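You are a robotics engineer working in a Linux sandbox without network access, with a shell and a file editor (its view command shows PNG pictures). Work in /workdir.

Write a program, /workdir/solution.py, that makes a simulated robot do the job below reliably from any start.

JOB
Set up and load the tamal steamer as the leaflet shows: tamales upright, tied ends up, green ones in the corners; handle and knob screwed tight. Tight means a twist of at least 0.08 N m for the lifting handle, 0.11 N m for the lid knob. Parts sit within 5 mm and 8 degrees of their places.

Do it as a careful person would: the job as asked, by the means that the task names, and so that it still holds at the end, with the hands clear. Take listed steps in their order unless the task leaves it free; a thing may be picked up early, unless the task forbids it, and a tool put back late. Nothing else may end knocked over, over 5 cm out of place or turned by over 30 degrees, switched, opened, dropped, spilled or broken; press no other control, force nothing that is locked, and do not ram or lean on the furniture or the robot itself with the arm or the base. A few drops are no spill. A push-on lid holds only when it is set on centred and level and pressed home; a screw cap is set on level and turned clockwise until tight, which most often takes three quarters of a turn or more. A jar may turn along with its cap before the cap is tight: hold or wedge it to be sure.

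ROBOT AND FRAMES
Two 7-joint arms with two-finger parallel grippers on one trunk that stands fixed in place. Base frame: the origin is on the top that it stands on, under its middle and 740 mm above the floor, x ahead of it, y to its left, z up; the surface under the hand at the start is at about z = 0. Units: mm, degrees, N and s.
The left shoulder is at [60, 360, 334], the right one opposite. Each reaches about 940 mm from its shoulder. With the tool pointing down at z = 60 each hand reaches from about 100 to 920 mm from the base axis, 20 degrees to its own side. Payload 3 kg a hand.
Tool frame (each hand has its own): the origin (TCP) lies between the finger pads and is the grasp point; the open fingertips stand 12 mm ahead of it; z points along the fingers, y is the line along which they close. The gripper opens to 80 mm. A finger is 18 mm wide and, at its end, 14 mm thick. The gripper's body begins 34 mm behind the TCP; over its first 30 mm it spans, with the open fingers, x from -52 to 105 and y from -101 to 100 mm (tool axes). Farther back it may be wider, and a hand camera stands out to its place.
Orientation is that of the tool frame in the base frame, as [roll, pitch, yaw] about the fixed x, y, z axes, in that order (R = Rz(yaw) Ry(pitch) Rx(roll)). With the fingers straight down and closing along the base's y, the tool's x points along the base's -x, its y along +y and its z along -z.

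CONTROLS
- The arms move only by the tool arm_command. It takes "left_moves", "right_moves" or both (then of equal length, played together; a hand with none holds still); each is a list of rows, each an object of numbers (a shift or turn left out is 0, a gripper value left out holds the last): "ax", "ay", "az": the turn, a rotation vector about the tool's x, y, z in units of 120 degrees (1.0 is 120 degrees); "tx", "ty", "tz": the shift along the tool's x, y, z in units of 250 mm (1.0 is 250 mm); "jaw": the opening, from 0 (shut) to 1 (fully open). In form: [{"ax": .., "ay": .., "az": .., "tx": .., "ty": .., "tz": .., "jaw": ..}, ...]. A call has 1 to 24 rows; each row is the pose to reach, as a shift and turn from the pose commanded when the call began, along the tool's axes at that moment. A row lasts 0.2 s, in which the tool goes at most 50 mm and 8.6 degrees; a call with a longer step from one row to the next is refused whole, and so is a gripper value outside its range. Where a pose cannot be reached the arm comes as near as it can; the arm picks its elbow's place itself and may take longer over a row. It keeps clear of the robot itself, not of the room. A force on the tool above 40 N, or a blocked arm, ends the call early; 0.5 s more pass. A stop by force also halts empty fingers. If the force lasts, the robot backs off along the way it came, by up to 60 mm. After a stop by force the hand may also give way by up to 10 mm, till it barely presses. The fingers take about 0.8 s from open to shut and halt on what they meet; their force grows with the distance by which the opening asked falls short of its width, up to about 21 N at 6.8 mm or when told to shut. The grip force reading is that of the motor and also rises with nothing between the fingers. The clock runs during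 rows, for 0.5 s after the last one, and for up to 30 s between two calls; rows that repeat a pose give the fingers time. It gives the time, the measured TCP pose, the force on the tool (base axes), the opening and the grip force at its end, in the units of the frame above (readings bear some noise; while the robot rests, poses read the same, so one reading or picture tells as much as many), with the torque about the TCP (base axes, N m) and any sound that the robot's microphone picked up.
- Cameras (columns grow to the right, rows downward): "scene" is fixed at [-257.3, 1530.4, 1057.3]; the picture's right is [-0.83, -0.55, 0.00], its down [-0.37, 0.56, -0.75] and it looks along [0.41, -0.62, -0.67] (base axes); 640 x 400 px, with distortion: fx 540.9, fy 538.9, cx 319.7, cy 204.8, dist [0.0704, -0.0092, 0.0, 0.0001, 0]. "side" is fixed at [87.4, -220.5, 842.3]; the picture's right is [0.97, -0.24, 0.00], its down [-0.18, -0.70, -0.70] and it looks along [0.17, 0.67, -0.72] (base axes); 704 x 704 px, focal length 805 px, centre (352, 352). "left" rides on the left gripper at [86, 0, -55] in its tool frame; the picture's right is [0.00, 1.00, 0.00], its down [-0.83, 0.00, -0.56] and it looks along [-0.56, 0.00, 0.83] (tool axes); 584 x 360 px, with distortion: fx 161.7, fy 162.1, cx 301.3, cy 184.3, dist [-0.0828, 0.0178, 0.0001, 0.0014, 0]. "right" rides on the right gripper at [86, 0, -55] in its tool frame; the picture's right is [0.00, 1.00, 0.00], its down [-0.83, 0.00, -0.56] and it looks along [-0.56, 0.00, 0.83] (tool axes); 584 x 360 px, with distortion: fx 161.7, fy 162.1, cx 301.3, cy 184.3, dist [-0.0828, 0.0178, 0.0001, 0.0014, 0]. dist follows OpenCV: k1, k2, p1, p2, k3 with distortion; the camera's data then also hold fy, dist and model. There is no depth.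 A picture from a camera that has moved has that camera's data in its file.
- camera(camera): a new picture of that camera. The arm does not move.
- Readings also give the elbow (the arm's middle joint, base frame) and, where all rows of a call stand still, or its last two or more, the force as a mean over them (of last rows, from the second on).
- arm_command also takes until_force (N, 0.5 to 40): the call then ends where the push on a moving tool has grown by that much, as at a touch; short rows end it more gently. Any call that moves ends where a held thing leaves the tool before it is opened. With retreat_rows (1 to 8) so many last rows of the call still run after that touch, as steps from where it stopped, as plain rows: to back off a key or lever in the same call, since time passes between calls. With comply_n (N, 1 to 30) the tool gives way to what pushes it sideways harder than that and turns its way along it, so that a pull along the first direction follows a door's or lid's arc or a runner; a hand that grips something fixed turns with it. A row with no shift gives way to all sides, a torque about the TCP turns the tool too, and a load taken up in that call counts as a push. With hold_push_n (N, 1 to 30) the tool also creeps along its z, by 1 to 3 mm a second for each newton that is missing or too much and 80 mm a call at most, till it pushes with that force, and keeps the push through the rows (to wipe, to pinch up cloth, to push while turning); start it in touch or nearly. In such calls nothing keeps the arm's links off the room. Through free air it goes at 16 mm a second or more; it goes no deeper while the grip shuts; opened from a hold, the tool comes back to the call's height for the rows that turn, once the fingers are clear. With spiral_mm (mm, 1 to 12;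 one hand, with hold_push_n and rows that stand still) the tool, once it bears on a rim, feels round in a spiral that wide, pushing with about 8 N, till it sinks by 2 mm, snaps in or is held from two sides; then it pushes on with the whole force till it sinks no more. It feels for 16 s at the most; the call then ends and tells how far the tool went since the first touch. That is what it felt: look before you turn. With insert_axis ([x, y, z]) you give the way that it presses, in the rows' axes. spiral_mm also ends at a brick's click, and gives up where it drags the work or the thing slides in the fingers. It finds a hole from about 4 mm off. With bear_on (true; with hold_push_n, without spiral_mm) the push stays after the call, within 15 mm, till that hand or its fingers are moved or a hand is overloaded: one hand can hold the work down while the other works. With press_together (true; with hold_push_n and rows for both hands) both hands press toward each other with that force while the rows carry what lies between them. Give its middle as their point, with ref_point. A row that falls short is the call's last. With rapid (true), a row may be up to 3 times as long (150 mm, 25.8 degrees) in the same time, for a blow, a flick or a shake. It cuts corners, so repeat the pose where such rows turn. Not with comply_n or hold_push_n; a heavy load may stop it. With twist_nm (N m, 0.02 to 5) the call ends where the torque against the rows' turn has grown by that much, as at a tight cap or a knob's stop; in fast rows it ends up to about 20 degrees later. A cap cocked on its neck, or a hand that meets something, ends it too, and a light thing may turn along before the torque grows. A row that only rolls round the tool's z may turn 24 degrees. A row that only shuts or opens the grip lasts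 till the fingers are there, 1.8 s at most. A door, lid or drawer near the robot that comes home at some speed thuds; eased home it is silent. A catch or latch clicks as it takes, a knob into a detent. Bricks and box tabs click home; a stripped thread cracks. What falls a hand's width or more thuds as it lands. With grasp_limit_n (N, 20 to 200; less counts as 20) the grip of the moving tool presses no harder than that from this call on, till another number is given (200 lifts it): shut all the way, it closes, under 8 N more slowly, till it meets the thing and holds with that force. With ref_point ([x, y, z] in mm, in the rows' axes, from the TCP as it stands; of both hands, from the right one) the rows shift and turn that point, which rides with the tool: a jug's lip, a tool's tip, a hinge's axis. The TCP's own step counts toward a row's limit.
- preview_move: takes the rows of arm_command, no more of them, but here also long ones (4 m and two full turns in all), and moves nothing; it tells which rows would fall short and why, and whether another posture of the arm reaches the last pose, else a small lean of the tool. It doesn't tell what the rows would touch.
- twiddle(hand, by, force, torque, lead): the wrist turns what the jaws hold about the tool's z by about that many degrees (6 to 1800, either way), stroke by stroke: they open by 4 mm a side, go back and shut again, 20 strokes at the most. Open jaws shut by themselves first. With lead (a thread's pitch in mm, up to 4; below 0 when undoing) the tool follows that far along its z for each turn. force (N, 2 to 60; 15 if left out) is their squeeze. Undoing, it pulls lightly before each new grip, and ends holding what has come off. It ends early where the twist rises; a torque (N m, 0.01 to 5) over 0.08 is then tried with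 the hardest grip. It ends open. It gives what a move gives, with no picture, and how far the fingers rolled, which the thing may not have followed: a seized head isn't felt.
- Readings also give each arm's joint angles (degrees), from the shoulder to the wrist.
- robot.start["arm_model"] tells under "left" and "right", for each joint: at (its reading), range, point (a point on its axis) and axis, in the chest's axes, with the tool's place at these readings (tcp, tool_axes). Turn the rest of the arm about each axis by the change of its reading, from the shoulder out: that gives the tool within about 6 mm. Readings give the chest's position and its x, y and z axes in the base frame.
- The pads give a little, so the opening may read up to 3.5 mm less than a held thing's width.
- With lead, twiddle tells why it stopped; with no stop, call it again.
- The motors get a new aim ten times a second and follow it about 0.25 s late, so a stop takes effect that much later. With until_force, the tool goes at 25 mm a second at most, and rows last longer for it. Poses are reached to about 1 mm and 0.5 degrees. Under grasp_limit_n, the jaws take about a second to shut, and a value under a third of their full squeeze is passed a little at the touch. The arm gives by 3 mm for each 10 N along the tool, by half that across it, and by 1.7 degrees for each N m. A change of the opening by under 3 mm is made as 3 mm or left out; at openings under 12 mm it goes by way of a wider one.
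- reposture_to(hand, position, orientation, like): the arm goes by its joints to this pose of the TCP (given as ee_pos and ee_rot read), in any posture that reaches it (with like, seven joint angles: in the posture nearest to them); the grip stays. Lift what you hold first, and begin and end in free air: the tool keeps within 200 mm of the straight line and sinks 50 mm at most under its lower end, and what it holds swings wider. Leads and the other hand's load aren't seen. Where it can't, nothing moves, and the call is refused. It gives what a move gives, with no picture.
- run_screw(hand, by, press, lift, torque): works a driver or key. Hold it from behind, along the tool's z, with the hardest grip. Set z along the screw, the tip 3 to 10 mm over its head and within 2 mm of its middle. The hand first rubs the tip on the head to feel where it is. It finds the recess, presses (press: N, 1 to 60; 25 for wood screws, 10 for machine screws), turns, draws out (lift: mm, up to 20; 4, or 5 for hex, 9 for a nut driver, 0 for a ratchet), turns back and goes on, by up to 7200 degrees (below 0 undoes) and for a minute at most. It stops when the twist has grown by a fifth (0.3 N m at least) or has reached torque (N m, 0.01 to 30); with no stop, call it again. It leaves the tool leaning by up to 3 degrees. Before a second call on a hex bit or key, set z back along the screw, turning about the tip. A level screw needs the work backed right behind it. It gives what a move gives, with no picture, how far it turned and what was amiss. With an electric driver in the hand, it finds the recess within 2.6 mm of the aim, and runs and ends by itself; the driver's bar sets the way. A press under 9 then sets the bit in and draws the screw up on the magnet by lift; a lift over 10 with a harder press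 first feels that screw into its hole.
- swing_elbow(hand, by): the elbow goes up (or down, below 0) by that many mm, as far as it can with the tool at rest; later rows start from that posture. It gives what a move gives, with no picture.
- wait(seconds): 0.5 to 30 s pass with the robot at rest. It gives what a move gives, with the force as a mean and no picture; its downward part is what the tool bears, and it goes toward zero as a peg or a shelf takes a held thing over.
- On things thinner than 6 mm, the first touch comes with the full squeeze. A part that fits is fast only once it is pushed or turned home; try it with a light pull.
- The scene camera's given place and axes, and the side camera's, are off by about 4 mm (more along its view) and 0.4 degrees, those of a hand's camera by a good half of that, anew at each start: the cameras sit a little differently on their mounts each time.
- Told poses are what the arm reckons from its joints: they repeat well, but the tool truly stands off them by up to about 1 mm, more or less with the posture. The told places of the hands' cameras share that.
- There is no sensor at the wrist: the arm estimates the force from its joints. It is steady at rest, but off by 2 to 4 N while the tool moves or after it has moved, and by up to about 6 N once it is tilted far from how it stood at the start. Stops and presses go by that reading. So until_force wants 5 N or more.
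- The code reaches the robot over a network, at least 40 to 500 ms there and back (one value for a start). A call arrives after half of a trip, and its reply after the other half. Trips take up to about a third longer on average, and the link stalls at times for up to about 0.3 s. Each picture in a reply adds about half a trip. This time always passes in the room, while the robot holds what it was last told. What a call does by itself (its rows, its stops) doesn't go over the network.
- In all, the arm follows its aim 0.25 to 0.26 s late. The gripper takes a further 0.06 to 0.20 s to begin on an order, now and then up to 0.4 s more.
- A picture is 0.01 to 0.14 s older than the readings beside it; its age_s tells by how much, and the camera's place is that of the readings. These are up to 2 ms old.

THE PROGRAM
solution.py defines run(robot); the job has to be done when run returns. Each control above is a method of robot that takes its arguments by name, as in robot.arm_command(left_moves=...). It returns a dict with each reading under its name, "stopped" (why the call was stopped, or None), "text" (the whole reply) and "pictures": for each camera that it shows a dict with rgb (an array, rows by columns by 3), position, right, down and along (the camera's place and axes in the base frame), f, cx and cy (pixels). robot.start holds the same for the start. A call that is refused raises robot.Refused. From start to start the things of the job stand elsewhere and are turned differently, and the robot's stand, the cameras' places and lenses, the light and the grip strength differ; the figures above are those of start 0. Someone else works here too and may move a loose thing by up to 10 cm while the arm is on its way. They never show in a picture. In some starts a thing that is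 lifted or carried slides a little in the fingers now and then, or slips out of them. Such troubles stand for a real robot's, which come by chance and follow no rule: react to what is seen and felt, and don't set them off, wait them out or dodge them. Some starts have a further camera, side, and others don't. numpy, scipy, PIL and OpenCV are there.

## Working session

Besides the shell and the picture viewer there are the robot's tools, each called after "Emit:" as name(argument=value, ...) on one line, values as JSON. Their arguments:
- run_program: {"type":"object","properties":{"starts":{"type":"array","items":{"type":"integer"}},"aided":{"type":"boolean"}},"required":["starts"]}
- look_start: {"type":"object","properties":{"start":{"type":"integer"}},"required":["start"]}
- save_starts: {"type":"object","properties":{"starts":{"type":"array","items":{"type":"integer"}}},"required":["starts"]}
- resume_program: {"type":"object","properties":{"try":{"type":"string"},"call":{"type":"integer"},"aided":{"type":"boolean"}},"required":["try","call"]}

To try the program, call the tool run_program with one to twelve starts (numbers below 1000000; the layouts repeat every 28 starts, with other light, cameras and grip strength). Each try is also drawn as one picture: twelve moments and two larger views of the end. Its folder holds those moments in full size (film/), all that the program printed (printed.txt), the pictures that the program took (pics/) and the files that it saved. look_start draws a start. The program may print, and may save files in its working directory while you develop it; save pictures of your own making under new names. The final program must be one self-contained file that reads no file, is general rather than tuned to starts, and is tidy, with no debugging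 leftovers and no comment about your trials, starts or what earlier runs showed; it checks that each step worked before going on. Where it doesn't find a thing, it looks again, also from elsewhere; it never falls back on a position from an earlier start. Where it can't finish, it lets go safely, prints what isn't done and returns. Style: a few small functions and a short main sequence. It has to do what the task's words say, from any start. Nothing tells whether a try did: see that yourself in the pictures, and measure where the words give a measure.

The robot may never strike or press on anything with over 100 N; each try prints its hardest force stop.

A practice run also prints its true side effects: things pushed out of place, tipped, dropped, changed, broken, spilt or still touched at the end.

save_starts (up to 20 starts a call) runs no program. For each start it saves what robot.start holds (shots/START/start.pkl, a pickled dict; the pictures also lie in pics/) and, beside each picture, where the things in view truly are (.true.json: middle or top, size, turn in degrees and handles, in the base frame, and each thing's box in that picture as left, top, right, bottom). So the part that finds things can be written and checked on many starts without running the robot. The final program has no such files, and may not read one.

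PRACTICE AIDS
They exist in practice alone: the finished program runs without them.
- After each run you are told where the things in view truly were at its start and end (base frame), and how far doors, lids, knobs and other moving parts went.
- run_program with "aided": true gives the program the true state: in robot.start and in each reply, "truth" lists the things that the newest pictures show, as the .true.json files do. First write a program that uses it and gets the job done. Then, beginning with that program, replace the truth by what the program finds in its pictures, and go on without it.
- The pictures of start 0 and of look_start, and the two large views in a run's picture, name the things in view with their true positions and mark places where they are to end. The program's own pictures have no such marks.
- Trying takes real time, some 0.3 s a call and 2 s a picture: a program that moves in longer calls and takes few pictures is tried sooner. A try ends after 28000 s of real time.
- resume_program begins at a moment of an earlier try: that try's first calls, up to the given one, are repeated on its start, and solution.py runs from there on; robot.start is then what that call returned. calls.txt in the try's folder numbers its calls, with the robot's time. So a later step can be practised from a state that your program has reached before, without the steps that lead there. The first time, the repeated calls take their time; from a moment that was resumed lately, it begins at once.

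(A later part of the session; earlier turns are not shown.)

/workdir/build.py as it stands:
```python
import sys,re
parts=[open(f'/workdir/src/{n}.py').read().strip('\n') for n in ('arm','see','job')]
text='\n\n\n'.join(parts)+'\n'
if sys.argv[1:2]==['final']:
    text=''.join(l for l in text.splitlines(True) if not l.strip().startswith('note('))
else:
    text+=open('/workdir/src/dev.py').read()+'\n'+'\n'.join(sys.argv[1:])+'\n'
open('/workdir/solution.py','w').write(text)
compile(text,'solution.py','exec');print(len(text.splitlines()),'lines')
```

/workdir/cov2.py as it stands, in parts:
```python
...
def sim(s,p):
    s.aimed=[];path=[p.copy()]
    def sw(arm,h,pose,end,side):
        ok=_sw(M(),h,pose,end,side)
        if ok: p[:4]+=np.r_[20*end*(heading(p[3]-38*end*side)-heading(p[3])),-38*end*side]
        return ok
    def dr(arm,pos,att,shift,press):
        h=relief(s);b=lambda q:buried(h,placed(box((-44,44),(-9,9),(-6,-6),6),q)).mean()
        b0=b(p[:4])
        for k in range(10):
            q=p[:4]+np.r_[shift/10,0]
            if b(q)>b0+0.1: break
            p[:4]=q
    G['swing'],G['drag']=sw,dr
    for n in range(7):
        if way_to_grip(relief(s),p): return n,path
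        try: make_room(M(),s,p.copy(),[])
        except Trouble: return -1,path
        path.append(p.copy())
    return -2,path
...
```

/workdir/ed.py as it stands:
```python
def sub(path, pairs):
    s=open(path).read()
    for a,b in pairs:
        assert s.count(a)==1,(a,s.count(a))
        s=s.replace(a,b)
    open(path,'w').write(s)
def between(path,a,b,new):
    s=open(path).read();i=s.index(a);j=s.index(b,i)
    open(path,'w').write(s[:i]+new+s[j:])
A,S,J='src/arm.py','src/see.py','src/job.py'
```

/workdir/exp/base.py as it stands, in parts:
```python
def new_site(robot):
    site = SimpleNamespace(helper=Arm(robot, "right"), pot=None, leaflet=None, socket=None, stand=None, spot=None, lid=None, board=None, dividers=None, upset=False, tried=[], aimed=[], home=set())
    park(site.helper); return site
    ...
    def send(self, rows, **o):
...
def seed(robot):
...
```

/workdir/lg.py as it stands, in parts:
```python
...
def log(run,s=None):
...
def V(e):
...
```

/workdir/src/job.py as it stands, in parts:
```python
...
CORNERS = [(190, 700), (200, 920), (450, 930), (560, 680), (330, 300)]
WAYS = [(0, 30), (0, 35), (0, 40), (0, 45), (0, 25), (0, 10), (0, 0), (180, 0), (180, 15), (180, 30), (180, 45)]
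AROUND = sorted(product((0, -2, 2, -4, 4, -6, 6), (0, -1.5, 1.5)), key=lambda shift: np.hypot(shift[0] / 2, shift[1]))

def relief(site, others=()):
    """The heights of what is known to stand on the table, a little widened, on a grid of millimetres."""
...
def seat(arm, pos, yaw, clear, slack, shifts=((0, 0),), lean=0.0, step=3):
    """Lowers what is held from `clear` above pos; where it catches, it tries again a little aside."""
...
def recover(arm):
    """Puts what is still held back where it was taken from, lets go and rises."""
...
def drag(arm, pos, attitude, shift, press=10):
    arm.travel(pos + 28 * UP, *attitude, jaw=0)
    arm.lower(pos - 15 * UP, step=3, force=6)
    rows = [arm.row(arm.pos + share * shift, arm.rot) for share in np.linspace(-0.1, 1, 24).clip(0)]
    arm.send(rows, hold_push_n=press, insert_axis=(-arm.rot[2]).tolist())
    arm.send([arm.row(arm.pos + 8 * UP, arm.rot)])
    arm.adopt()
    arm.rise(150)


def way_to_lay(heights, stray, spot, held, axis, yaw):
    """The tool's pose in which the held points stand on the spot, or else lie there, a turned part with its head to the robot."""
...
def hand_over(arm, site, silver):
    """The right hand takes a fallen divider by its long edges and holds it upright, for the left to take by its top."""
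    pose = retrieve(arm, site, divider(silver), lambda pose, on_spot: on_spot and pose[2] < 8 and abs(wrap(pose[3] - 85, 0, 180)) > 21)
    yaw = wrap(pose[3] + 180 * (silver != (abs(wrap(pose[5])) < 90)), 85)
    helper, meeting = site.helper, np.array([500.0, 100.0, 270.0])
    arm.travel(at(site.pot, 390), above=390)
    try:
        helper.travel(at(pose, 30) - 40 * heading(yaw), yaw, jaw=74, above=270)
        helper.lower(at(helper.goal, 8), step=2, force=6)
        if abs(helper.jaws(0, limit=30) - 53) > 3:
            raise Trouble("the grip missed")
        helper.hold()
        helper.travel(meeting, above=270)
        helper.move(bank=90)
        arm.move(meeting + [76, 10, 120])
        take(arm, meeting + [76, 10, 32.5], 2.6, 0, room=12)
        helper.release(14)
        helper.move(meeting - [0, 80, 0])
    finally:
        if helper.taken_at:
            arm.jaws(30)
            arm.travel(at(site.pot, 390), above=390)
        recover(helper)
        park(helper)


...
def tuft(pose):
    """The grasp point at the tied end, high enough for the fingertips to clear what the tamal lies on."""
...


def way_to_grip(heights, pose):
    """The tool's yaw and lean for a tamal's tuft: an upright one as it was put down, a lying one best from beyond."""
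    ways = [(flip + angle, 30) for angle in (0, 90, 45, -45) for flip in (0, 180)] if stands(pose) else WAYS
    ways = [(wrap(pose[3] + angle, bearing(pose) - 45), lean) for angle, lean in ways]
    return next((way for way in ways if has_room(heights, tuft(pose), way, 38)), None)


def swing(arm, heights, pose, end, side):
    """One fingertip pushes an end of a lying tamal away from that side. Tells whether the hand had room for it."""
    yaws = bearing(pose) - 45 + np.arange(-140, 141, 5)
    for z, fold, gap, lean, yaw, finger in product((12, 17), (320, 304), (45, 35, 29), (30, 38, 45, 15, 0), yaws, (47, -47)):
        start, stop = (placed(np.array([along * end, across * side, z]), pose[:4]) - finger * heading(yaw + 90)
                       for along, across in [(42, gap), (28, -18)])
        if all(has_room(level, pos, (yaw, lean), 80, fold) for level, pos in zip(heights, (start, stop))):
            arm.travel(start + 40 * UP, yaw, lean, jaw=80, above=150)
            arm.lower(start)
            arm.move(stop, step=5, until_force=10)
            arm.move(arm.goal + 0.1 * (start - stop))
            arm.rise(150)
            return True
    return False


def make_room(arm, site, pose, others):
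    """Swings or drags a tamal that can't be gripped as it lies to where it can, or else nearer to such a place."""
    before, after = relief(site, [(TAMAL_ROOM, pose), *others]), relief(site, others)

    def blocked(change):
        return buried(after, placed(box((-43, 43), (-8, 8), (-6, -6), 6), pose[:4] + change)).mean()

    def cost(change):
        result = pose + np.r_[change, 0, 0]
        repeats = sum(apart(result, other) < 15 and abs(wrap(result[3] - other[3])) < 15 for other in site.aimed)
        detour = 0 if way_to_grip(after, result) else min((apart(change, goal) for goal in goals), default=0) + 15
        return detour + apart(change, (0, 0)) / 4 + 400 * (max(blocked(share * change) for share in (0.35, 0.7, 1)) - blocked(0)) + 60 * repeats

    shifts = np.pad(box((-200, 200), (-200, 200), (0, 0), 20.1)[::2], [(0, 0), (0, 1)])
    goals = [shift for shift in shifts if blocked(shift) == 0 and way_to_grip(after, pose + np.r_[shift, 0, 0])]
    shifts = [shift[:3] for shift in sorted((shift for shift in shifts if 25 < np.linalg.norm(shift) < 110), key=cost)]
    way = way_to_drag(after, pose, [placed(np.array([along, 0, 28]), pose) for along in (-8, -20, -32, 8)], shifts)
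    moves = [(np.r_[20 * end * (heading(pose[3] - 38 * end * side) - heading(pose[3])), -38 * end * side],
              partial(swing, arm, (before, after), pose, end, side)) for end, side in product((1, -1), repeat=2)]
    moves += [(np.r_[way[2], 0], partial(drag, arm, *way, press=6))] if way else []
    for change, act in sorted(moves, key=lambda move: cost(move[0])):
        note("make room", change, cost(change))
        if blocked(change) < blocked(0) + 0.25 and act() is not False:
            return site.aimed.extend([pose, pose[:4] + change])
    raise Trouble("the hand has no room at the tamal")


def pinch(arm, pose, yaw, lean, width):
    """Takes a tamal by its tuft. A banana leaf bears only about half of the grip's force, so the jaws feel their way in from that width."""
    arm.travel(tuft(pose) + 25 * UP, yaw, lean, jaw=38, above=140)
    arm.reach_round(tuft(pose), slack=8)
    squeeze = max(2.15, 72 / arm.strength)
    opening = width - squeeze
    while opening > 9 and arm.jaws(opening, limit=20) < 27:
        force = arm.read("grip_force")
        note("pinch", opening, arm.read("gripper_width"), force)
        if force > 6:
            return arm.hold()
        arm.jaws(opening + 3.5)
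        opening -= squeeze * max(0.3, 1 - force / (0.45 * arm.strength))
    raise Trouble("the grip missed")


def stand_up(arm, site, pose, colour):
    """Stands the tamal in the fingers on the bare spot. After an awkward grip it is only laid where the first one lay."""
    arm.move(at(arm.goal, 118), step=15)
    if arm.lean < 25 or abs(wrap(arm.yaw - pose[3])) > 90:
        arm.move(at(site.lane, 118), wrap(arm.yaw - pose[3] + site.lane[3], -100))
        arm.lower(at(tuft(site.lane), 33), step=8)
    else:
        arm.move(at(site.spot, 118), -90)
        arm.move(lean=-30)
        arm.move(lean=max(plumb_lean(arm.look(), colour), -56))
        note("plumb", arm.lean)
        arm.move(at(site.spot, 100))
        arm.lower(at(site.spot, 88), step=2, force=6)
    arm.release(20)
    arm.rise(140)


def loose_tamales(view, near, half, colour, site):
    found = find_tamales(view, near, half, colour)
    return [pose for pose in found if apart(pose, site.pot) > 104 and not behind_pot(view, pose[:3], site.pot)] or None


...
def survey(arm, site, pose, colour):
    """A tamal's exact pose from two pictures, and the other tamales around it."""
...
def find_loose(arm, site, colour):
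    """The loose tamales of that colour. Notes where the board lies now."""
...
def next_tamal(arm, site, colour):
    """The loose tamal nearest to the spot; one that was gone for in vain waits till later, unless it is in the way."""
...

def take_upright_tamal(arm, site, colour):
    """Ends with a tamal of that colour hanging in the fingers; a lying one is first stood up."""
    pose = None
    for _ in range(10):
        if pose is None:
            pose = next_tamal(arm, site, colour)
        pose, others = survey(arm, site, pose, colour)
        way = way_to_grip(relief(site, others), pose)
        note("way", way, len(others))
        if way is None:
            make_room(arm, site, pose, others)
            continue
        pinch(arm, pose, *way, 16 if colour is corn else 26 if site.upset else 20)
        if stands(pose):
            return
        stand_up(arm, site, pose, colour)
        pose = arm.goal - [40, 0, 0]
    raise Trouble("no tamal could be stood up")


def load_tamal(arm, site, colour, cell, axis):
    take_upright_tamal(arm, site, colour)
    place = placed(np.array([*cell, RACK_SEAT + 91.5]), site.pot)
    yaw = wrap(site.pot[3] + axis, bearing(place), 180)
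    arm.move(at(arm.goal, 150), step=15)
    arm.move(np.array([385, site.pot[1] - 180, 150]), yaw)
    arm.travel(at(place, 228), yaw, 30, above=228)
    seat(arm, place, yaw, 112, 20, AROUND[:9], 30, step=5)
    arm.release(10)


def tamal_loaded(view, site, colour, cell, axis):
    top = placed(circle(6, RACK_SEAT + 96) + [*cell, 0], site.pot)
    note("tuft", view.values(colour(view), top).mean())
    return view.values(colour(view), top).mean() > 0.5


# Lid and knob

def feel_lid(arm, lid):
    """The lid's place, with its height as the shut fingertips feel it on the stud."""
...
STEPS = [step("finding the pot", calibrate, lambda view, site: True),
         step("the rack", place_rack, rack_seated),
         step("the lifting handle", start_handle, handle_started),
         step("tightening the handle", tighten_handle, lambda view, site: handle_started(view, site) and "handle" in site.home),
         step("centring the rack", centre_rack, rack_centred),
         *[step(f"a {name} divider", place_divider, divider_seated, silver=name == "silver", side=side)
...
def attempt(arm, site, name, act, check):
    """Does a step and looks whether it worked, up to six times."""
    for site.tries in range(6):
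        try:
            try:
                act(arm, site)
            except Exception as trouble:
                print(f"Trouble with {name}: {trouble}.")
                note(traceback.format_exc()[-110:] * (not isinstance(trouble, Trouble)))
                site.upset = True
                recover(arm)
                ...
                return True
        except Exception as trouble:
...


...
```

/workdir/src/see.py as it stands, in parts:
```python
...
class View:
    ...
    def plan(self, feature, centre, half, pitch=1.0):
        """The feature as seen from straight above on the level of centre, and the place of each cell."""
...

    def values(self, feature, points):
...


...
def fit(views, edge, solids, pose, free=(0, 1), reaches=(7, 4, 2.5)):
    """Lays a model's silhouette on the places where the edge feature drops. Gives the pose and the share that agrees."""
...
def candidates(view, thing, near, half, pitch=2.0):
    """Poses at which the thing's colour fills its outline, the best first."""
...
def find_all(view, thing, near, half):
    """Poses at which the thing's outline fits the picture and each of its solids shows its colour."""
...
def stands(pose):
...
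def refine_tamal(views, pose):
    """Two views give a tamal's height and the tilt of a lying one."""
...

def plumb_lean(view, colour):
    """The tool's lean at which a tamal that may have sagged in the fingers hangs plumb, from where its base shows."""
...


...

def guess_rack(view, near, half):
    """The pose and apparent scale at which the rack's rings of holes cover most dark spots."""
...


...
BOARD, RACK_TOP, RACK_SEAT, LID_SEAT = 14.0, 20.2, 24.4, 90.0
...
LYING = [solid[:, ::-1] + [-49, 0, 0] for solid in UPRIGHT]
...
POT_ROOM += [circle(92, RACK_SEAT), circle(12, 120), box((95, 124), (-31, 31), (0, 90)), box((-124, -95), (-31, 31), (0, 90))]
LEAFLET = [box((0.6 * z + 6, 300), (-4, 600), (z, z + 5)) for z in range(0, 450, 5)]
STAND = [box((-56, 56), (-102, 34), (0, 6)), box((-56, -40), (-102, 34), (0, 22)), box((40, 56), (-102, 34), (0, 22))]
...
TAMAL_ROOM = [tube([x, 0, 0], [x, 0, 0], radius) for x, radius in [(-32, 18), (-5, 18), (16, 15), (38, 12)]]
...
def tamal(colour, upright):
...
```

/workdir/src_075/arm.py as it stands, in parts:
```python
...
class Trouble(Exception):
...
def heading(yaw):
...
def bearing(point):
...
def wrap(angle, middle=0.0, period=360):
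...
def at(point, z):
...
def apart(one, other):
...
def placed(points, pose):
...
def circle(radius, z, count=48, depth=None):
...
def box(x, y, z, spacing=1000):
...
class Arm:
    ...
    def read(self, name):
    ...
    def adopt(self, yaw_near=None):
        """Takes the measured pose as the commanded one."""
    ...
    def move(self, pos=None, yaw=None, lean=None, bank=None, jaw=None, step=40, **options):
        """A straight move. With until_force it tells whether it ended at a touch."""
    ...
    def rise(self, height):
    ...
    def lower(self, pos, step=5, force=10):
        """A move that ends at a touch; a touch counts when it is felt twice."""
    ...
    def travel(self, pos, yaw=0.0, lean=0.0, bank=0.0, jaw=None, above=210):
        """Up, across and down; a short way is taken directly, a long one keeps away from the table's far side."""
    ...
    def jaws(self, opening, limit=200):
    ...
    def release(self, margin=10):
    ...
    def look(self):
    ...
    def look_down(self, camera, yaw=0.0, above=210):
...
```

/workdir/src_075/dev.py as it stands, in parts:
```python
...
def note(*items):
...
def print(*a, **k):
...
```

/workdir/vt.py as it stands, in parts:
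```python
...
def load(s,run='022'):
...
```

View /workdir/v/a.png

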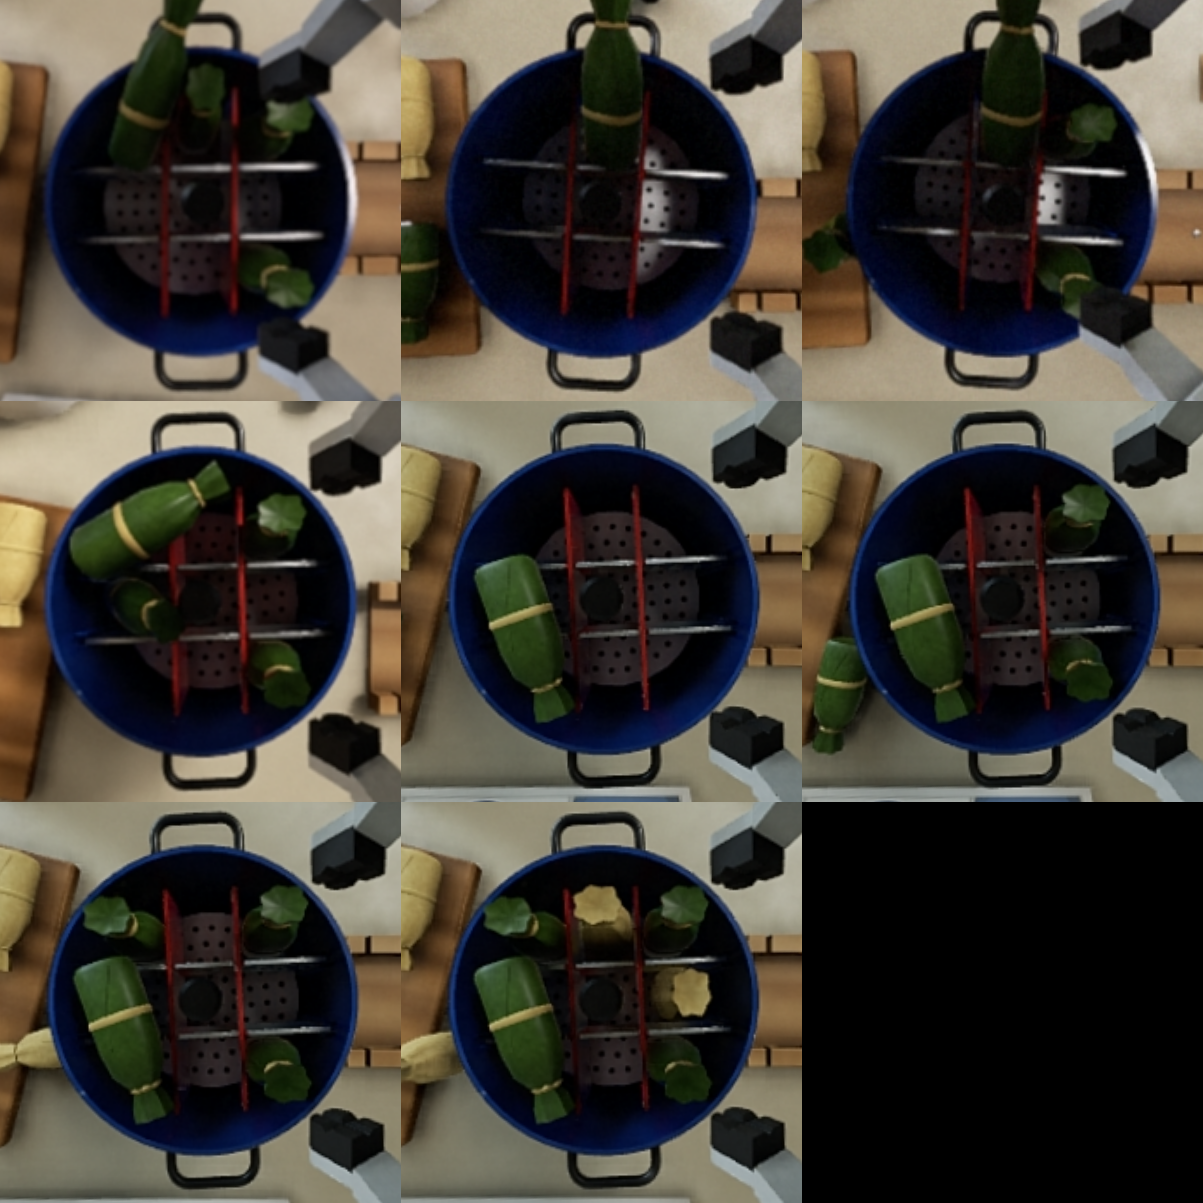

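```bash
cd /workdir && cat > /tmp/p.py <<'E'
from ed import *
sub(J,[('''WAYS = [(0, 30), (0, 35), (0, 40), (0, 45), (0, 25), (0, 10), (0, 0), (180, 0), (180, 15), (180, 30), (180, 45)]
''','''SQUARE_WAYS = [(0, 30), (0, 35), (0, 40), (0, 45), (0, 25), (0, 10), (0, 0), (180, 0), (180, 15), (180, 30), (180, 45)]
ALL_WAYS = SQUARE_WAYS + [(flip + skew, lean) for skew in (15, -15, 30, -30) for flip in (0, 180) for lean in (30, 15, 0, 45)]
'''),
('''def way_to_grip(heights, pose):''','''def way_to_grip(heights, pose, ways):'''),
('''for flip in (0, 180)] if stands(pose) else WAYS''','''for flip in (0, 180)] if stands(pose) else ways'''),
('''def make_room(arm, site, pose, others):''','''def make_room(arm, site, pose, others, ways):'''),
('way_to_grip(after, result)','way_to_grip(after, result, ways)'),
('way_to_grip(after, pose + np.r_[shift, 0, 0])]','way_to_grip(after, pose + np.r_[shift, 0, 0], ways)]'),
('''yaw, lean, jaw=80, above=150)
            arm.lower(start)''','''yaw, lean, jaw=80, above=pose[2] + 122)
            arm.lower(start)'''),
('''            arm.rise(150)
            return True''','''            arm.rise(pose[2] + 122)
            return True'''),
('''    arm.adopt()
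    arm.rise(150)


def way_to_lay''','''    arm.adopt()
    arm.rise(max(150, pos[2] + 60))


def way_to_lay'''),
('yaw, lean, jaw=38, above=140)','yaw, lean, jaw=38, above=max(140, pose[2] + 80))'),
('''        if abs(helper.jaws(0, limit=30) - 53) > 3:
            raise Trouble("the grip missed")
''','''        if abs(helper.jaws(0, limit=30) - 53) > 3 or helper.read("grip_force") < 10:
            helper.jaws(74)
            helper.rise(60)
            drag(helper, at(pose, 14), (yaw, 0, 0), 32 * bare_side(arm.view, pose))
            raise Trouble("the grip missed")
'''),
])
between(J,'def stand_up(','def loose_tamales(','''def lay_in_lane(arm, site, yaw, height):
    """Lays the tamal in the fingers where the first one lay; yaw is the tool's, counted from the tamal's."""
    arm.travel(at(site.lane, 118), wrap(yaw + site.lane[3], -100), arm.lean, above=height)
    arm.lower(at(tuft(site.lane), 33), step=5, force=6)
    arm.release(20)
    arm.rise(140)


def stand_up(arm, site, colour):
    """Stands the tamal in the fingers on the bare spot."""
    arm.move(at(site.spot, 118), -90)
    arm.move(lean=-30)
    arm.move(lean=max(plumb_lean(arm.look(), colour), -56))
    note("plumb", arm.lean)
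    arm.move(at(site.spot, 100))
    arm.lower(at(site.spot, 88), step=2, force=6)
    arm.release(20)
    arm.rise(140)


''')
between(J,'def take_upright_tamal(','# Lid and knob','''def take_upright_tamal(arm, site, colour):
    """Ends with a tamal of that colour hanging in the fingers. A lying one is first stood up, from a grip that suits this."""
    pose = None
    for ways in [SQUARE_WAYS] * 2 + [ALL_WAYS] * 9:
        pose, others = survey(arm, site, next_tamal(arm, site, colour) if pose is None else pose, colour)
        way = way_to_grip(relief(site, others), pose, ways)
        note("way", way, len(others))
        if way is None:
            make_room(arm, site, pose, others, ways)
            continue
        pinch(arm, pose, *way, 16 if colour is corn else 26 if site.upset else 20)
        if stands(pose):
            return
        arm.move(at(arm.goal, 118), step=15)
        if arm.lean < 25 or abs(wrap(arm.yaw - pose[3])) > 10:
            lay_in_lane(arm, site, arm.yaw - pose[3], 118)
        else:
            stand_up(arm, site, colour)
        pose = arm.goal - [40, 0, 0]
    raise Trouble("no tamal could be stood up")


def fish_out(arm, site, colour):
    """Brings a tamal that fell onto the dividers or into a wrong cell back to the board."""
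    loaded = [np.r_[placed(np.array([*cell, RACK_SEAT + 49]), site.pot), -90, -90, 0] for cell in site.cells]
    others = [(TAMAL_ROOM, pose) for pose in loaded]
    for _ in range(4):
        views = [arm.look_down(at(site.pot, 280) + offset, 90) for offset in circle(55, 0, 3)]
        pose = find_misplaced(views, site.pot, loaded, colour)
        note("misplaced", pose)
        if pose is None:
            return
        way = way_to_grip(relief(site, others), pose, ALL_WAYS)
        note("way", way)
        if way:
            pinch(arm, pose, *way, 16 if colour is corn else 26)
            return lay_in_lane(arm, site, 0 if stands(pose) else arm.yaw - pose[3], 228)
        make_room(arm, site, pose, others, ALL_WAYS)


def load_tamal(arm, site, colour, cell, axis):
    """The hand turns while it is still low over the board, so that a tamal that slips there doesn't fall far."""
    if site.tries:
        fish_out(arm, site, colour)
    take_upright_tamal(arm, site, colour)
    place = placed(np.array([*cell, RACK_SEAT + 91.5]), site.pot)
    yaw = wrap(site.pot[3] + axis + 90 * (arm.read("gripper_width") < 18), bearing(place), 180)
    arm.move(at(arm.goal, 150), step=15)
    arm.move(np.array([385, site.pot[1] - 180, 150]), yaw)
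    arm.travel(at(place, 228), yaw, 30, above=228)
    seat(arm, place, yaw, 112, 20, AROUND[:9], 30, step=5)
    arm.release(10)


def tamal_loaded(view, site, colour, cell, axis):
    top = placed(circle(6, RACK_SEAT + 96) + [*cell, 0], site.pot)
    note("tuft", view.values(colour(view), top).mean())
    loaded = view.values(colour(view), top).mean() > 0.5 and not lying_on_pot(view, site.pot, colour)
    site.cells += [cell] * int(loaded)
    return loaded


''')
sub(J,[('upset=False, tried=[]','upset=False, cells=[], tried=[]'),('up to six times."""\n    for site.tries in range(6):','up to eight times."""\n    for site.tries in range(8):')])
sub(S,[('''def plumb_lean(''','''def lying_on_pot(view, pot, colour):
    return [np.r_[pose, 0, 0] for pose in find_all(view, tamal(colour, False), at(pot, 100), 90)]


def find_misplaced(views, pot, loaded, colour):
    """A tamal that lies on the pot, or else one that stands in it apart from the loaded ones: all views show its tuft at one place."""
    for view in views:
        for pose in lying_on_pot(view, pot, colour):
            return refine_tamal(views, pose)
    masks, points = zip(*[view.plan(colour(view), at(pot, 117), 80) for view in views])
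    common = np.min(masks, 0) * np.all([apart(points[0].T, pose).T > 22 for pose in loaded], 0) * (apart(points[0].T, pot).T < 85)
    share = cv2.GaussianBlur(np.float32(common), (0, 0), 7)
    return np.r_[at(points[0].reshape(-1, 3)[np.argmax(share)], RACK_SEAT + 49), -90, -90, 0] if share.max() > 0.4 else None


def plumb_lean('''),
('''def guess_rack(''','''def bare_side(view, pose):
    """The direction across a lying divider in which the table looks most like the table farther off."""
    def colour(points):
        return np.median(view.values(np.log(np.dstack([view.r, view.g, view.b]) + 0.1), placed(points, pose[:4])), 0)

    side = min((1, -1), key=lambda side: abs(colour(box((-60, 60), (38, 50), (0, 0), 6) * [1, side, 1]) - colour(circle(125, 0))).sum())
    return side * heading(pose[3] + 90)


def guess_rack(''')])
E
PYTHONPATH=. python3 /tmp/p.py; sed -i 's/upset=False, tried/upset=False, cells=[], tried/' exp/base.py
sed -i 's/for n in range(7):/for n in range(8):\n        W=SQUARE_WAYS if n<2 else ALL_WAYS/; s/way_to_grip(relief(s),p)/way_to_grip(relief(s),p,W)/; s/p.copy(),\[\])/p.copy(),[],W)/' cov2.py
(timeout 400 python3 cov2.py 160 &
python3 - <<'E'
from cov2 import *
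s=[s for s in sites if abs(s.pot[0]-356)<1][0]
for p in ([482,469,14,65,0,0],[469,488,14,24,0,0]):
    n,path=sim(s,np.array(p,float));print(n,np.round(path)[:,[0,1,3]].tolist())
import re
L=log(75,145);print(bare_side(V(L[49]),np.array([586.8,97.9,1.8,-5.5,0,0])),bare_side(V(L[49]),np.array([586.8,38,1.8,-5.5,0,0])))
n=f=0
for d in sorted(glob.glob('runs/075_start*')+glob.glob('runs/070_start*')):
    t=open(d+'/trace.txt').read();L=pickle.load(open(d+'/log.pkl','rb'))
    for m in re.finditer(r'look (\d+)\n   # pot (\[.*\])\n   # tuft',t):
        e=L[int(m[1])];r=lying_on_pot(V(e),np.array(eval(m[2])),green if 'green' in e['step'] else corn);n+=1
        if r: f+=1;print(d,m[1],e['step'],np.round(r))
print(n,f)
E
wait)
```

```text
-2 [[482.0, 469.0, 65.0], [495.0, 468.0, 103.0], [495.0, 498.0, 103.0], [479.0, 434.0, 103.0], [490.0, 441.0, 141.0], [501.0, 447.0, 103.0], [501.0, 547.0, 103.0], [501.0, 647.0, 103.0], [481.0, 667.0, 103.0]]
-2 [[469.0, 488.0, 24.0], [449.0, 468.0, 24.0], [429.0, 448.0, 24.0], [389.0, 448.0, 24.0], [449.0, 448.0, 24.0], [429.0, 468.0, 24.0], [469.0, 468.0, 24.0], [489.0, 508.0, 24.0], [489.0, 468.0, 24.0]]
[0.1 1.  0. ] [-0.1 -1.  -0. ]
runs/075_start139 103 a corn tamal [[ 340.  592.  100. -178.    0.    0.]]
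219 1
105.58488273620605 {-1: 19, 0: 39, 1: 95, 2: 6, 3: 1}
```

```bash
cd /workdir && sed -i 's/(-4, 600), (z, z + 5)/(-4, 450), (z, z + 5)/' src/see.py && python3 - <<'E'
from lg import *
def ag(v,pot,col):
    th=tamal(col,False);c=col(v)
    for g in candidates(v,th,at(pot,100),90):
        pose,a=fit([v],th.edge,th.solids,g,(0,1,3));print('  ',np.round(pose),round(a,2),[round(float(v.values(c,placed((s+s.mean(0))/2,pose)).mean()),2) for s in th.solids],round(float(v.values(c,placed(LYING[0]*[.85,.8,.8],pose)).mean()),2))
for s,k in [(1,72),(2,40),(2,68),(4,65),(5,38)]:
    e=log(74,s)[k];print(s,k);ag(V(e),np.array([x for x in e['truth'] if 'pot' in x['name']][0]['centre']),green)
print('false');ag(V(log(75,139)[103]),np.array([337,549,0.]),corn)
E
cat > exp/e28.py <<'E'
_rank_next = next_tamal
def next_tamal(arm, site, colour):
    if arm.let_go is None or not site.upset: return _rank_next(arm, site, colour)
    return min(find_loose(arm, site, colour), key=partial(apart, site.dropped))
def _run(robot):
    arm = Arm(robot, "left"); site = new_site(robot); rng = seed(robot)
    attempt(arm, site, *STEPS[0])
    for k in range(6):
        for t in range(3):
            try:
                take_upright_tamal(arm, site, green); break
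            except Exception as e:
                print("Trouble", e, traceback.format_exc()[-200:] * (not isinstance(e, Trouble))); recover(arm)
        else:
            print("FAILED", k); return
        if k == 5: recover(arm); break
        try:
            a = rng.uniform(-100, -35); p = at(site.pot, 190) + rng.uniform(122, 150) * heading(a)
            arm.move(at(arm.goal, 190)); arm.move(np.array([385, site.pot[1] - 180, 190]), rng.choice([0, 60])); arm.move(p)
            arm.send([{"jaw": .45, "tx": rng.uniform(-.08, .08), "ty": rng.uniform(-.08, .08)}]); arm.adopt()
        except Trouble as e: print("Trouble", e)
        arm.taken_at = None; arm.let_go = site.dropped = arm.goal; site.upset = True; site.aimed = []
        print("DROP", k, np.round(arm.goal)); arm.rise(235)
E
python3 build.py "$(cat exp/base.py exp/e28.py)"
```

```text
1 72
   [265. 530. 100. 162.] 0.7 [0.87, 1.0] 0.88
   [279. 564. 100.  70.] 0.49 [0.82, 1.0] 0.61
2 40
   [ 229.  577.  100. -180.] 0.85 [0.91, 1.0] 1.0
   [274. 574. 100.  -4.] 0.63 [0.83, 0.06] 0.57
2 68
   [230. 576. 100. 176.] 0.73 [0.95, 1.0] 0.94
   [260. 606. 100.  94.] 0.52 [0.77, 0.08] 0.84
   [273. 570. 100.  -9.] 0.57 [0.78, 0.25] 0.53
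4 65
   [249. 507. 100. 121.] 0.93 [1.0, 1.0] 1.0
   [293. 499. 100.  41.] 0.49 [0.93, 0.0] 0.83
   [238. 545. 100. -90.] 0.41 [0.62, 1.0] 0.7
5 38
   [363. 520. 100.  19.] 0.86 [1.0, 1.0] 1.0
   [ 325.  506.  100. -161.] 0.57 [0.86, 0.0] 0.62
false
   [ 344.  593.  100. -180.] 0.58 [0.64, 0.88] 0.54
   [311. 522. 100. -51.] 0.52 [0.58, 1.0] 0.58
   [ 309.  573.  100. -143.] 0.48 [0.4, 0.94] 0.62
   [372. 508. 100.  14.] 0.5 [0.52, 0.0] 0.43
1705 lines
```

Emit:
run_program(starts=[3,27,24,10], aided=true)

```text
start 3: the program ran to its end; ended at 98 s after 64 calls; force stops 0; side effects: none; picture: runs/076_start3/film.png
truly, at the start (base frame, mm): tamal steamer pot middle [356.0, 555.0, 49.0], turned -88.0 degrees; steaming rack middle [220.0, 939.0, 25.0], turned -105.0 degrees; silver divider middle [340.0, 734.0, 33.0], turned 0.0 degrees; red divider middle [340.0, 802.0, 33.0], turned 0.0 degrees; silver divider middle [340.0, 700.0, 33.0], turned 0.0 degrees; red divider middle [340.0, 768.0, 33.0], turned 0.0 degrees; banana-leaf tamal middle [409.0, 369.0, 28.0], turned -95.0 degrees; banana-leaf tamal middle [407.0, 304.0, 28.0], turned -90.0 degrees; banana-leaf tamal middle [405.0, 231.0, 28.0], turned -93.0 degrees; banana-leaf tamal middle [403.0, 165.0, 28.0], turned -88.0 degrees; corn-husk tamal middle [274.0, 378.0, 28.0], turned -89.0 degrees; corn-husk tamal middle [272.0, 304.0, 28.0], turned -94.0 degrees; corn-husk tamal middle [270.0, 237.0, 28.0], turned -91.0 degrees; corn-husk tamal middle [268.0, 163.0, 28.0], turned -96.0 degrees; domed steamer lid middle [449.0, 933.0, 34.0], turned -95.0 degrees; lifting handle middle [195.0, 780.0, 39.0], turned -90.0 degrees
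truly, at the end (base frame, mm): tamal steamer pot middle [356.0, 555.0, 49.0], turned -88.0 degrees; steaming rack middle [220.0, 939.0, 25.0], turned -105.0 degrees; silver divider middle [340.0, 734.0, 33.0], turned 0.0 degrees; red divider middle [340.0, 802.0, 33.0], turned 0.0 degrees; silver divider middle [340.0, 700.0, 33.0], turned 0.0 degrees; red divider middle [340.0, 768.0, 33.0], turned 0.0 degrees; banana-leaf tamal middle [409.0, 369.0, 28.0], turned -95.0 degrees; banana-leaf tamal middle [407.0, 304.0, 28.0], turned -90.0 degrees; banana-leaf tamal middle [405.0, 231.0, 28.0], turned -93.0 degrees; banana-leaf tamal middle [403.0, 165.0, 28.0], turned -88.0 degrees; corn-husk tamal middle [274.0, 378.0, 28.0], turned -89.0 degrees; corn-husk tamal middle [272.0, 304.0, 28.0], turned -94.0 degrees; corn-husk tamal middle [270.0, 237.0, 28.0], turned -91.0 degrees; corn-husk tamal middle [268.0, 163.0, 28.0], turned -96.0 degrees; domed steamer lid middle [449.0, 933.0, 34.0], turned -95.0 degrees; lifting handle middle [195.0, 780.0, 39.0], turned -90.0 degrees
Trouble unsupported operand type(s) for /: 'int' and 'NoneType' ^^^^^
  File "solution.py", line 1315, in pinch
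    squeeze = max(2.15, 72 / arm.strength)
                        ~~~^~~~~~~~~~~~~~
TypeError: unsupported operand type(s) for /: 'int' and 'NoneType'

Trouble unsupported operand type(s) for /: 'int' and 'NoneType' ^^^^^
  File "solution.py", line 1315, in pinch
    squeeze = max(2.15, 72 / arm.strength)
                        ~~~^~~~~~~~~~~~~~
TypeError: unsupported operand type(s) for /: 'int' and 'NoneType'

Trouble unsupported operand type(s) for /: 'int' and 'NoneType' ^^^^^
  File "solution.py", line 1315, in pinch
    squeeze = max(2.15, 72 / arm.strength)
                        ~~~^~~~~~~~~~~~~~
TypeError: unsupported operand type(s) for /: 'int' and 'NoneType'

FAILED 0

start 27: the program ran to its end; ended at 120 s after 66 calls; force stops 0; side effects: none; picture: runs/076_start27/film.png
truly, at the start (base frame, mm): tamal steamer pot middle [335.0, 550.0, 49.0], turned -91.0 degrees; steaming rack middle [281.0, 959.0, 25.0], turned -113.0 degrees; silver divider middle [340.0, 734.0, 33.0], turned 0.0 degrees; red divider middle [340.0, 802.0, 33.0], turned 0.0 degrees; silver divider middle [340.0, 700.0, 33.0], turned 0.0 degrees; red divider middle [340.0, 768.0, 33.0], turned 0.0 degrees; banana-leaf tamal middle [353.0, 377.0, 28.0], turned -97.0 degrees; banana-leaf tamal middle [348.0, 312.0, 28.0], turned -92.0 degrees; banana-leaf tamal middle [343.0, 239.0, 28.0], turned -95.0 degrees; banana-leaf tamal middle [338.0, 174.0, 28.0], turned -90.0 degrees; corn-husk tamal middle [219.0, 392.0, 28.0], turned -91.0 degrees; corn-husk tamal middle [213.0, 318.0, 28.0], turned -96.0 degrees; corn-husk tamal middle [208.0, 251.0, 28.0], turned -93.0 degrees; corn-husk tamal middle [202.0, 177.0, 28.0], turned -98.0 degrees; domed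 steamer lid middle [534.0, 882.0, 34.0], turned -89.0 degrees; lifting handle middle [195.0, 780.0, 39.0], turned -90.0 degrees
truly, at the end (base frame, mm): tamal steamer pot middle [335.0, 550.0, 49.0], turned -91.0 degrees; steaming rack middle [281.0, 959.0, 25.0], turned -113.0 degrees; silver divider middle [340.0, 734.0, 33.0], turned 0.0 degrees; red divider middle [340.0, 802.0, 33.0], turned 0.0 degrees; silver divider middle [340.0, 700.0, 33.0], turned 0.0 degrees; red divider middle [340.0, 768.0, 33.0], turned 0.0 degrees; banana-leaf tamal middle [353.0, 377.0, 28.0], turned -97.0 degrees; banana-leaf tamal middle [348.0, 312.0, 28.0], turned -92.0 degrees; banana-leaf tamal middle [343.0, 239.0, 28.0], turned -95.0 degrees; banana-leaf tamal middle [338.0, 174.0, 28.0], turned -90.0 degrees; corn-husk tamal middle [219.0, 392.0, 28.0], turned -91.0 degrees; corn-husk tamal middle [213.0, 318.0, 28.0], turned -96.0 degrees; corn-husk tamal middle [208.0, 251.0, 28.0], turned -93.0 degrees; corn-husk tamal middle [202.0, 177.0, 28.0], turned -98.0 degrees; domed steamer lid middle [534.0, 882.0, 34.0], turned -89.0 degrees; lifting handle middle [195.0, 780.0, 39.0], turned -90.0 degrees
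Trouble unsupported operand type(s) for /: 'int' and 'NoneType' ^^^^^
  File "solution.py", line 1315, in pinch
    squeeze = max(2.15, 72 / arm.strength)
                        ~~~^~~~~~~~~~~~~~
TypeError: unsupported operand type(s) for /: 'int' and 'NoneType'

Trouble unsupported operand type(s) for /: 'int' and 'NoneType' ^^^^^
  File "solution.py", line 1315, in pinch
    squeeze = max(2.15, 72 / arm.strength)
                        ~~~^~~~~~~~~~~~~~
TypeError: unsupported operand type(s) for /: 'int' and 'NoneType'

Trouble unsupported operand type(s) for /: 'int' and 'NoneType' ^^^^^
  File "solution.py", line 1315, in pinch
    squeeze = max(2.15, 72 / arm.strength)
                        ~~~^~~~~~~~~~~~~~
TypeError: unsupported operand type(s) for /: 'int' and 'NoneType'

FAILED 0

start 24: the program ran to its end; ended at 111 s after 64 calls; force stops 0; side effects: none; picture: runs/076_start24/film.png
truly, at the start (base frame, mm): tamal steamer pot middle [318.0, 560.0, 49.0], turned -93.0 degrees; steaming rack middle [273.0, 947.0, 25.0], turned -83.0 degrees; silver divider middle [340.0, 734.0, 33.0], turned 0.0 degrees; red divider middle [340.0, 802.0, 33.0], turned 0.0 degrees; silver divider middle [340.0, 700.0, 33.0], turned 0.0 degrees; red divider middle [340.0, 768.0, 33.0], turned 0.0 degrees; banana-leaf tamal middle [398.0, 341.0, 28.0], turned -105.0 degrees; banana-leaf tamal middle [384.0, 277.0, 28.0], turned -100.0 degrees; banana-leaf tamal middle [369.0, 206.0, 28.0], turned -103.0 degrees; banana-leaf tamal middle [355.0, 142.0, 28.0], turned -98.0 degrees; corn-husk tamal middle [268.0, 375.0, 28.0], turned -99.0 degrees; corn-husk tamal middle [252.0, 303.0, 28.0], turned -104.0 degrees; corn-husk tamal middle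 [237.0, 237.0, 28.0], turned -101.0 degrees; corn-husk tamal middle [221.0, 164.0, 28.0], turned -106.0 degrees; domed steamer lid middle [483.0, 932.0, 34.0], turned -90.0 degrees; lifting handle middle [195.0, 780.0, 39.0], turned -90.0 degrees
truly, at the end (base frame, mm): tamal steamer pot middle [318.0, 560.0, 49.0], turned -93.0 degrees; steaming rack middle [273.0, 947.0, 25.0], turned -83.0 degrees; silver divider middle [340.0, 734.0, 33.0], turned 0.0 degrees; red divider middle [340.0, 802.0, 33.0], turned 0.0 degrees; silver divider middle [340.0, 700.0, 33.0], turned 0.0 degrees; red divider middle [340.0, 768.0, 33.0], turned 0.0 degrees; banana-leaf tamal middle [398.0, 341.0, 28.0], turned -105.0 degrees; banana-leaf tamal middle [384.0, 277.0, 28.0], turned -100.0 degrees; banana-leaf tamal middle [369.0, 206.0, 28.0], turned -103.0 degrees; banana-leaf tamal middle [355.0, 142.0, 28.0], turned -98.0 degrees; corn-husk tamal middle [268.0, 375.0, 28.0], turned -99.0 degrees; corn-husk tamal middle [252.0, 303.0, 28.0], turned -104.0 degrees; corn-husk tamal middle [237.0, 237.0, 28.0], turned -101.0 degrees; corn-husk tamal middle [221.0, 164.0, 28.0], turned -106.0 degrees; domed steamer lid middle [483.0, 932.0, 34.0], turned -90.0 degrees; lifting handle middle [195.0, 780.0, 39.0], turned -90.0 degrees
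Trouble unsupported operand type(s) for /: 'int' and 'NoneType' ^^^^^
  File "solution.py", line 1315, in pinch
    squeeze = max(2.15, 72 / arm.strength)
                        ~~~^~~~~~~~~~~~~~
TypeError: unsupported operand type(s) for /: 'int' and 'NoneType'

Trouble unsupported operand type(s) for /: 'int' and 'NoneType' ^^^^^
  File "solution.py", line 1315, in pinch
    squeeze = max(2.15, 72 / arm.strength)
                        ~~~^~~~~~~~~~~~~~
TypeError: unsupported operand type(s) for /: 'int' and 'NoneType'

Trouble unsupported operand type(s) for /: 'int' and 'NoneType' ^^^^^
  File "solution.py", line 1315, in pinch
    squeeze = max(2.15, 72 / arm.strength)
                        ~~~^~~~~~~~~~~~~~
TypeError: unsupported operand type(s) for /: 'int' and 'NoneType'

FAILED 0

start 10: the program ran to its end; ended at 104 s after 65 calls; force stops 0; side effects: none; picture: runs/076_start10/film.png
truly, at the start (base frame, mm): tamal steamer pot middle [310.0, 559.0, 49.0], turned -92.0 degrees; steaming rack middle [218.0, 961.0, 25.0], turned -59.0 degrees; silver divider middle [340.0, 734.0, 33.0], turned 0.0 degrees; red divider middle [340.0, 802.0, 33.0], turned 0.0 degrees; silver divider middle [340.0, 700.0, 33.0], turned 0.0 degrees; red divider middle [340.0, 768.0, 33.0], turned 0.0 degrees; banana-leaf tamal middle [347.0, 375.0, 28.0], turned -76.0 degrees; banana-leaf tamal middle [366.0, 312.0, 28.0], turned -71.0 degrees; banana-leaf tamal middle [387.0, 243.0, 28.0], turned -74.0 degrees; banana-leaf tamal middle [405.0, 180.0, 28.0], turned -69.0 degrees; corn-husk tamal middle [216.0, 341.0, 28.0], turned -70.0 degrees; corn-husk tamal middle [237.0, 270.0, 28.0], turned -75.0 degrees; corn-husk tamal middle [257.0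, 206.0, 28.0], turned -72.0 degrees; corn-husk tamal middle [278.0, 134.0, 28.0], turned -77.0 degrees; domed steamer lid middle [553.0, 850.0, 34.0], turned -99.0 degrees; lifting handle middle [195.0, 780.0, 39.0], turned -90.0 degrees
truly, at the end (base frame, mm): tamal steamer pot middle [310.0, 559.0, 49.0], turned -92.0 degrees; steaming rack middle [218.0, 961.0, 25.0], turned -59.0 degrees; silver divider middle [340.0, 734.0, 33.0], turned 0.0 degrees; red divider middle [340.0, 802.0, 33.0], turned 0.0 degrees; silver divider middle [340.0, 700.0, 33.0], turned 0.0 degrees; red divider middle [340.0, 768.0, 33.0], turned 0.0 degrees; banana-leaf tamal middle [347.0, 375.0, 28.0], turned -76.0 degrees; banana-leaf tamal middle [366.0, 312.0, 28.0], turned -71.0 degrees; banana-leaf tamal middle [387.0, 243.0, 28.0], turned -74.0 degrees; banana-leaf tamal middle [405.0, 180.0, 28.0], turned -69.0 degrees; corn-husk tamal middle [216.0, 341.0, 28.0], turned -70.0 degrees; corn-husk tamal middle [237.0, 270.0, 28.0], turned -75.0 degrees; corn-husk tamal middle [257.0, 206.0, 28.0], turned -72.0 degrees; corn-husk tamal middle [278.0, 134.0, 28.0], turned -77.0 degrees; domed steamer lid middle [553.0, 850.0, 34.0], turned -99.0 degrees; lifting handle middle [195.0, 780.0, 39.0], turned -90.0 degrees
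Trouble unsupported operand type(s) for /: 'int' and 'NoneType' ^^^^^
  File "solution.py", line 1315, in pinch
    squeeze = max(2.15, 72 / arm.strength)
                        ~~~^~~~~~~~~~~~~~
TypeError: unsupported operand type(s) for /: 'int' and 'NoneType'

Trouble unsupported operand type(s) for /: 'int' and 'NoneType' ^^^^^
  File "solution.py", line 1315, in pinch
    squeeze = max(2.15, 72 / arm.strength)
                        ~~~^~~~~~~~~~~~~~
TypeError: unsupported operand type(s) for /: 'int' and 'NoneType'

Trouble unsupported operand type(s) for /: 'int' and 'NoneType' ^^^^^
  File "solution.py", line 1315, in pinch
    squeeze = max(2.15, 72 / arm.strength)
                        ~~~^~~~~~~~~~~~~~
TypeError: unsupported operand type(s) for /: 'int' and 'NoneType'

FAILED 0
```

```bash
cd /workdir && cat > /tmp/p.py <<'E'
from ed import *
sub(S,[('''    return [np.r_[pose, 0, 0] for pose in find_all(view, tamal(colour, False), at(pot, 100), 90)]
''','''    found = find_all(view, tamal(colour, False), at(pot, 100), 90)
    return [np.r_[pose, 0, 0] for pose in found if view.values(colour(view), placed(0.8 * LYING[0], pose)).mean() > 0.8]
''')])
sub('exp/e28.py',[('attempt(arm, site, *STEPS[0])','attempt(arm, site, *STEPS[0]); attempt(arm, site, *STEPS[1])')])
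E
PYTHONPATH=. python3 /tmp/p.py; python3 build.py "$(cat exp/base.py exp/e28.py)"
```

```text
1706 lines
```

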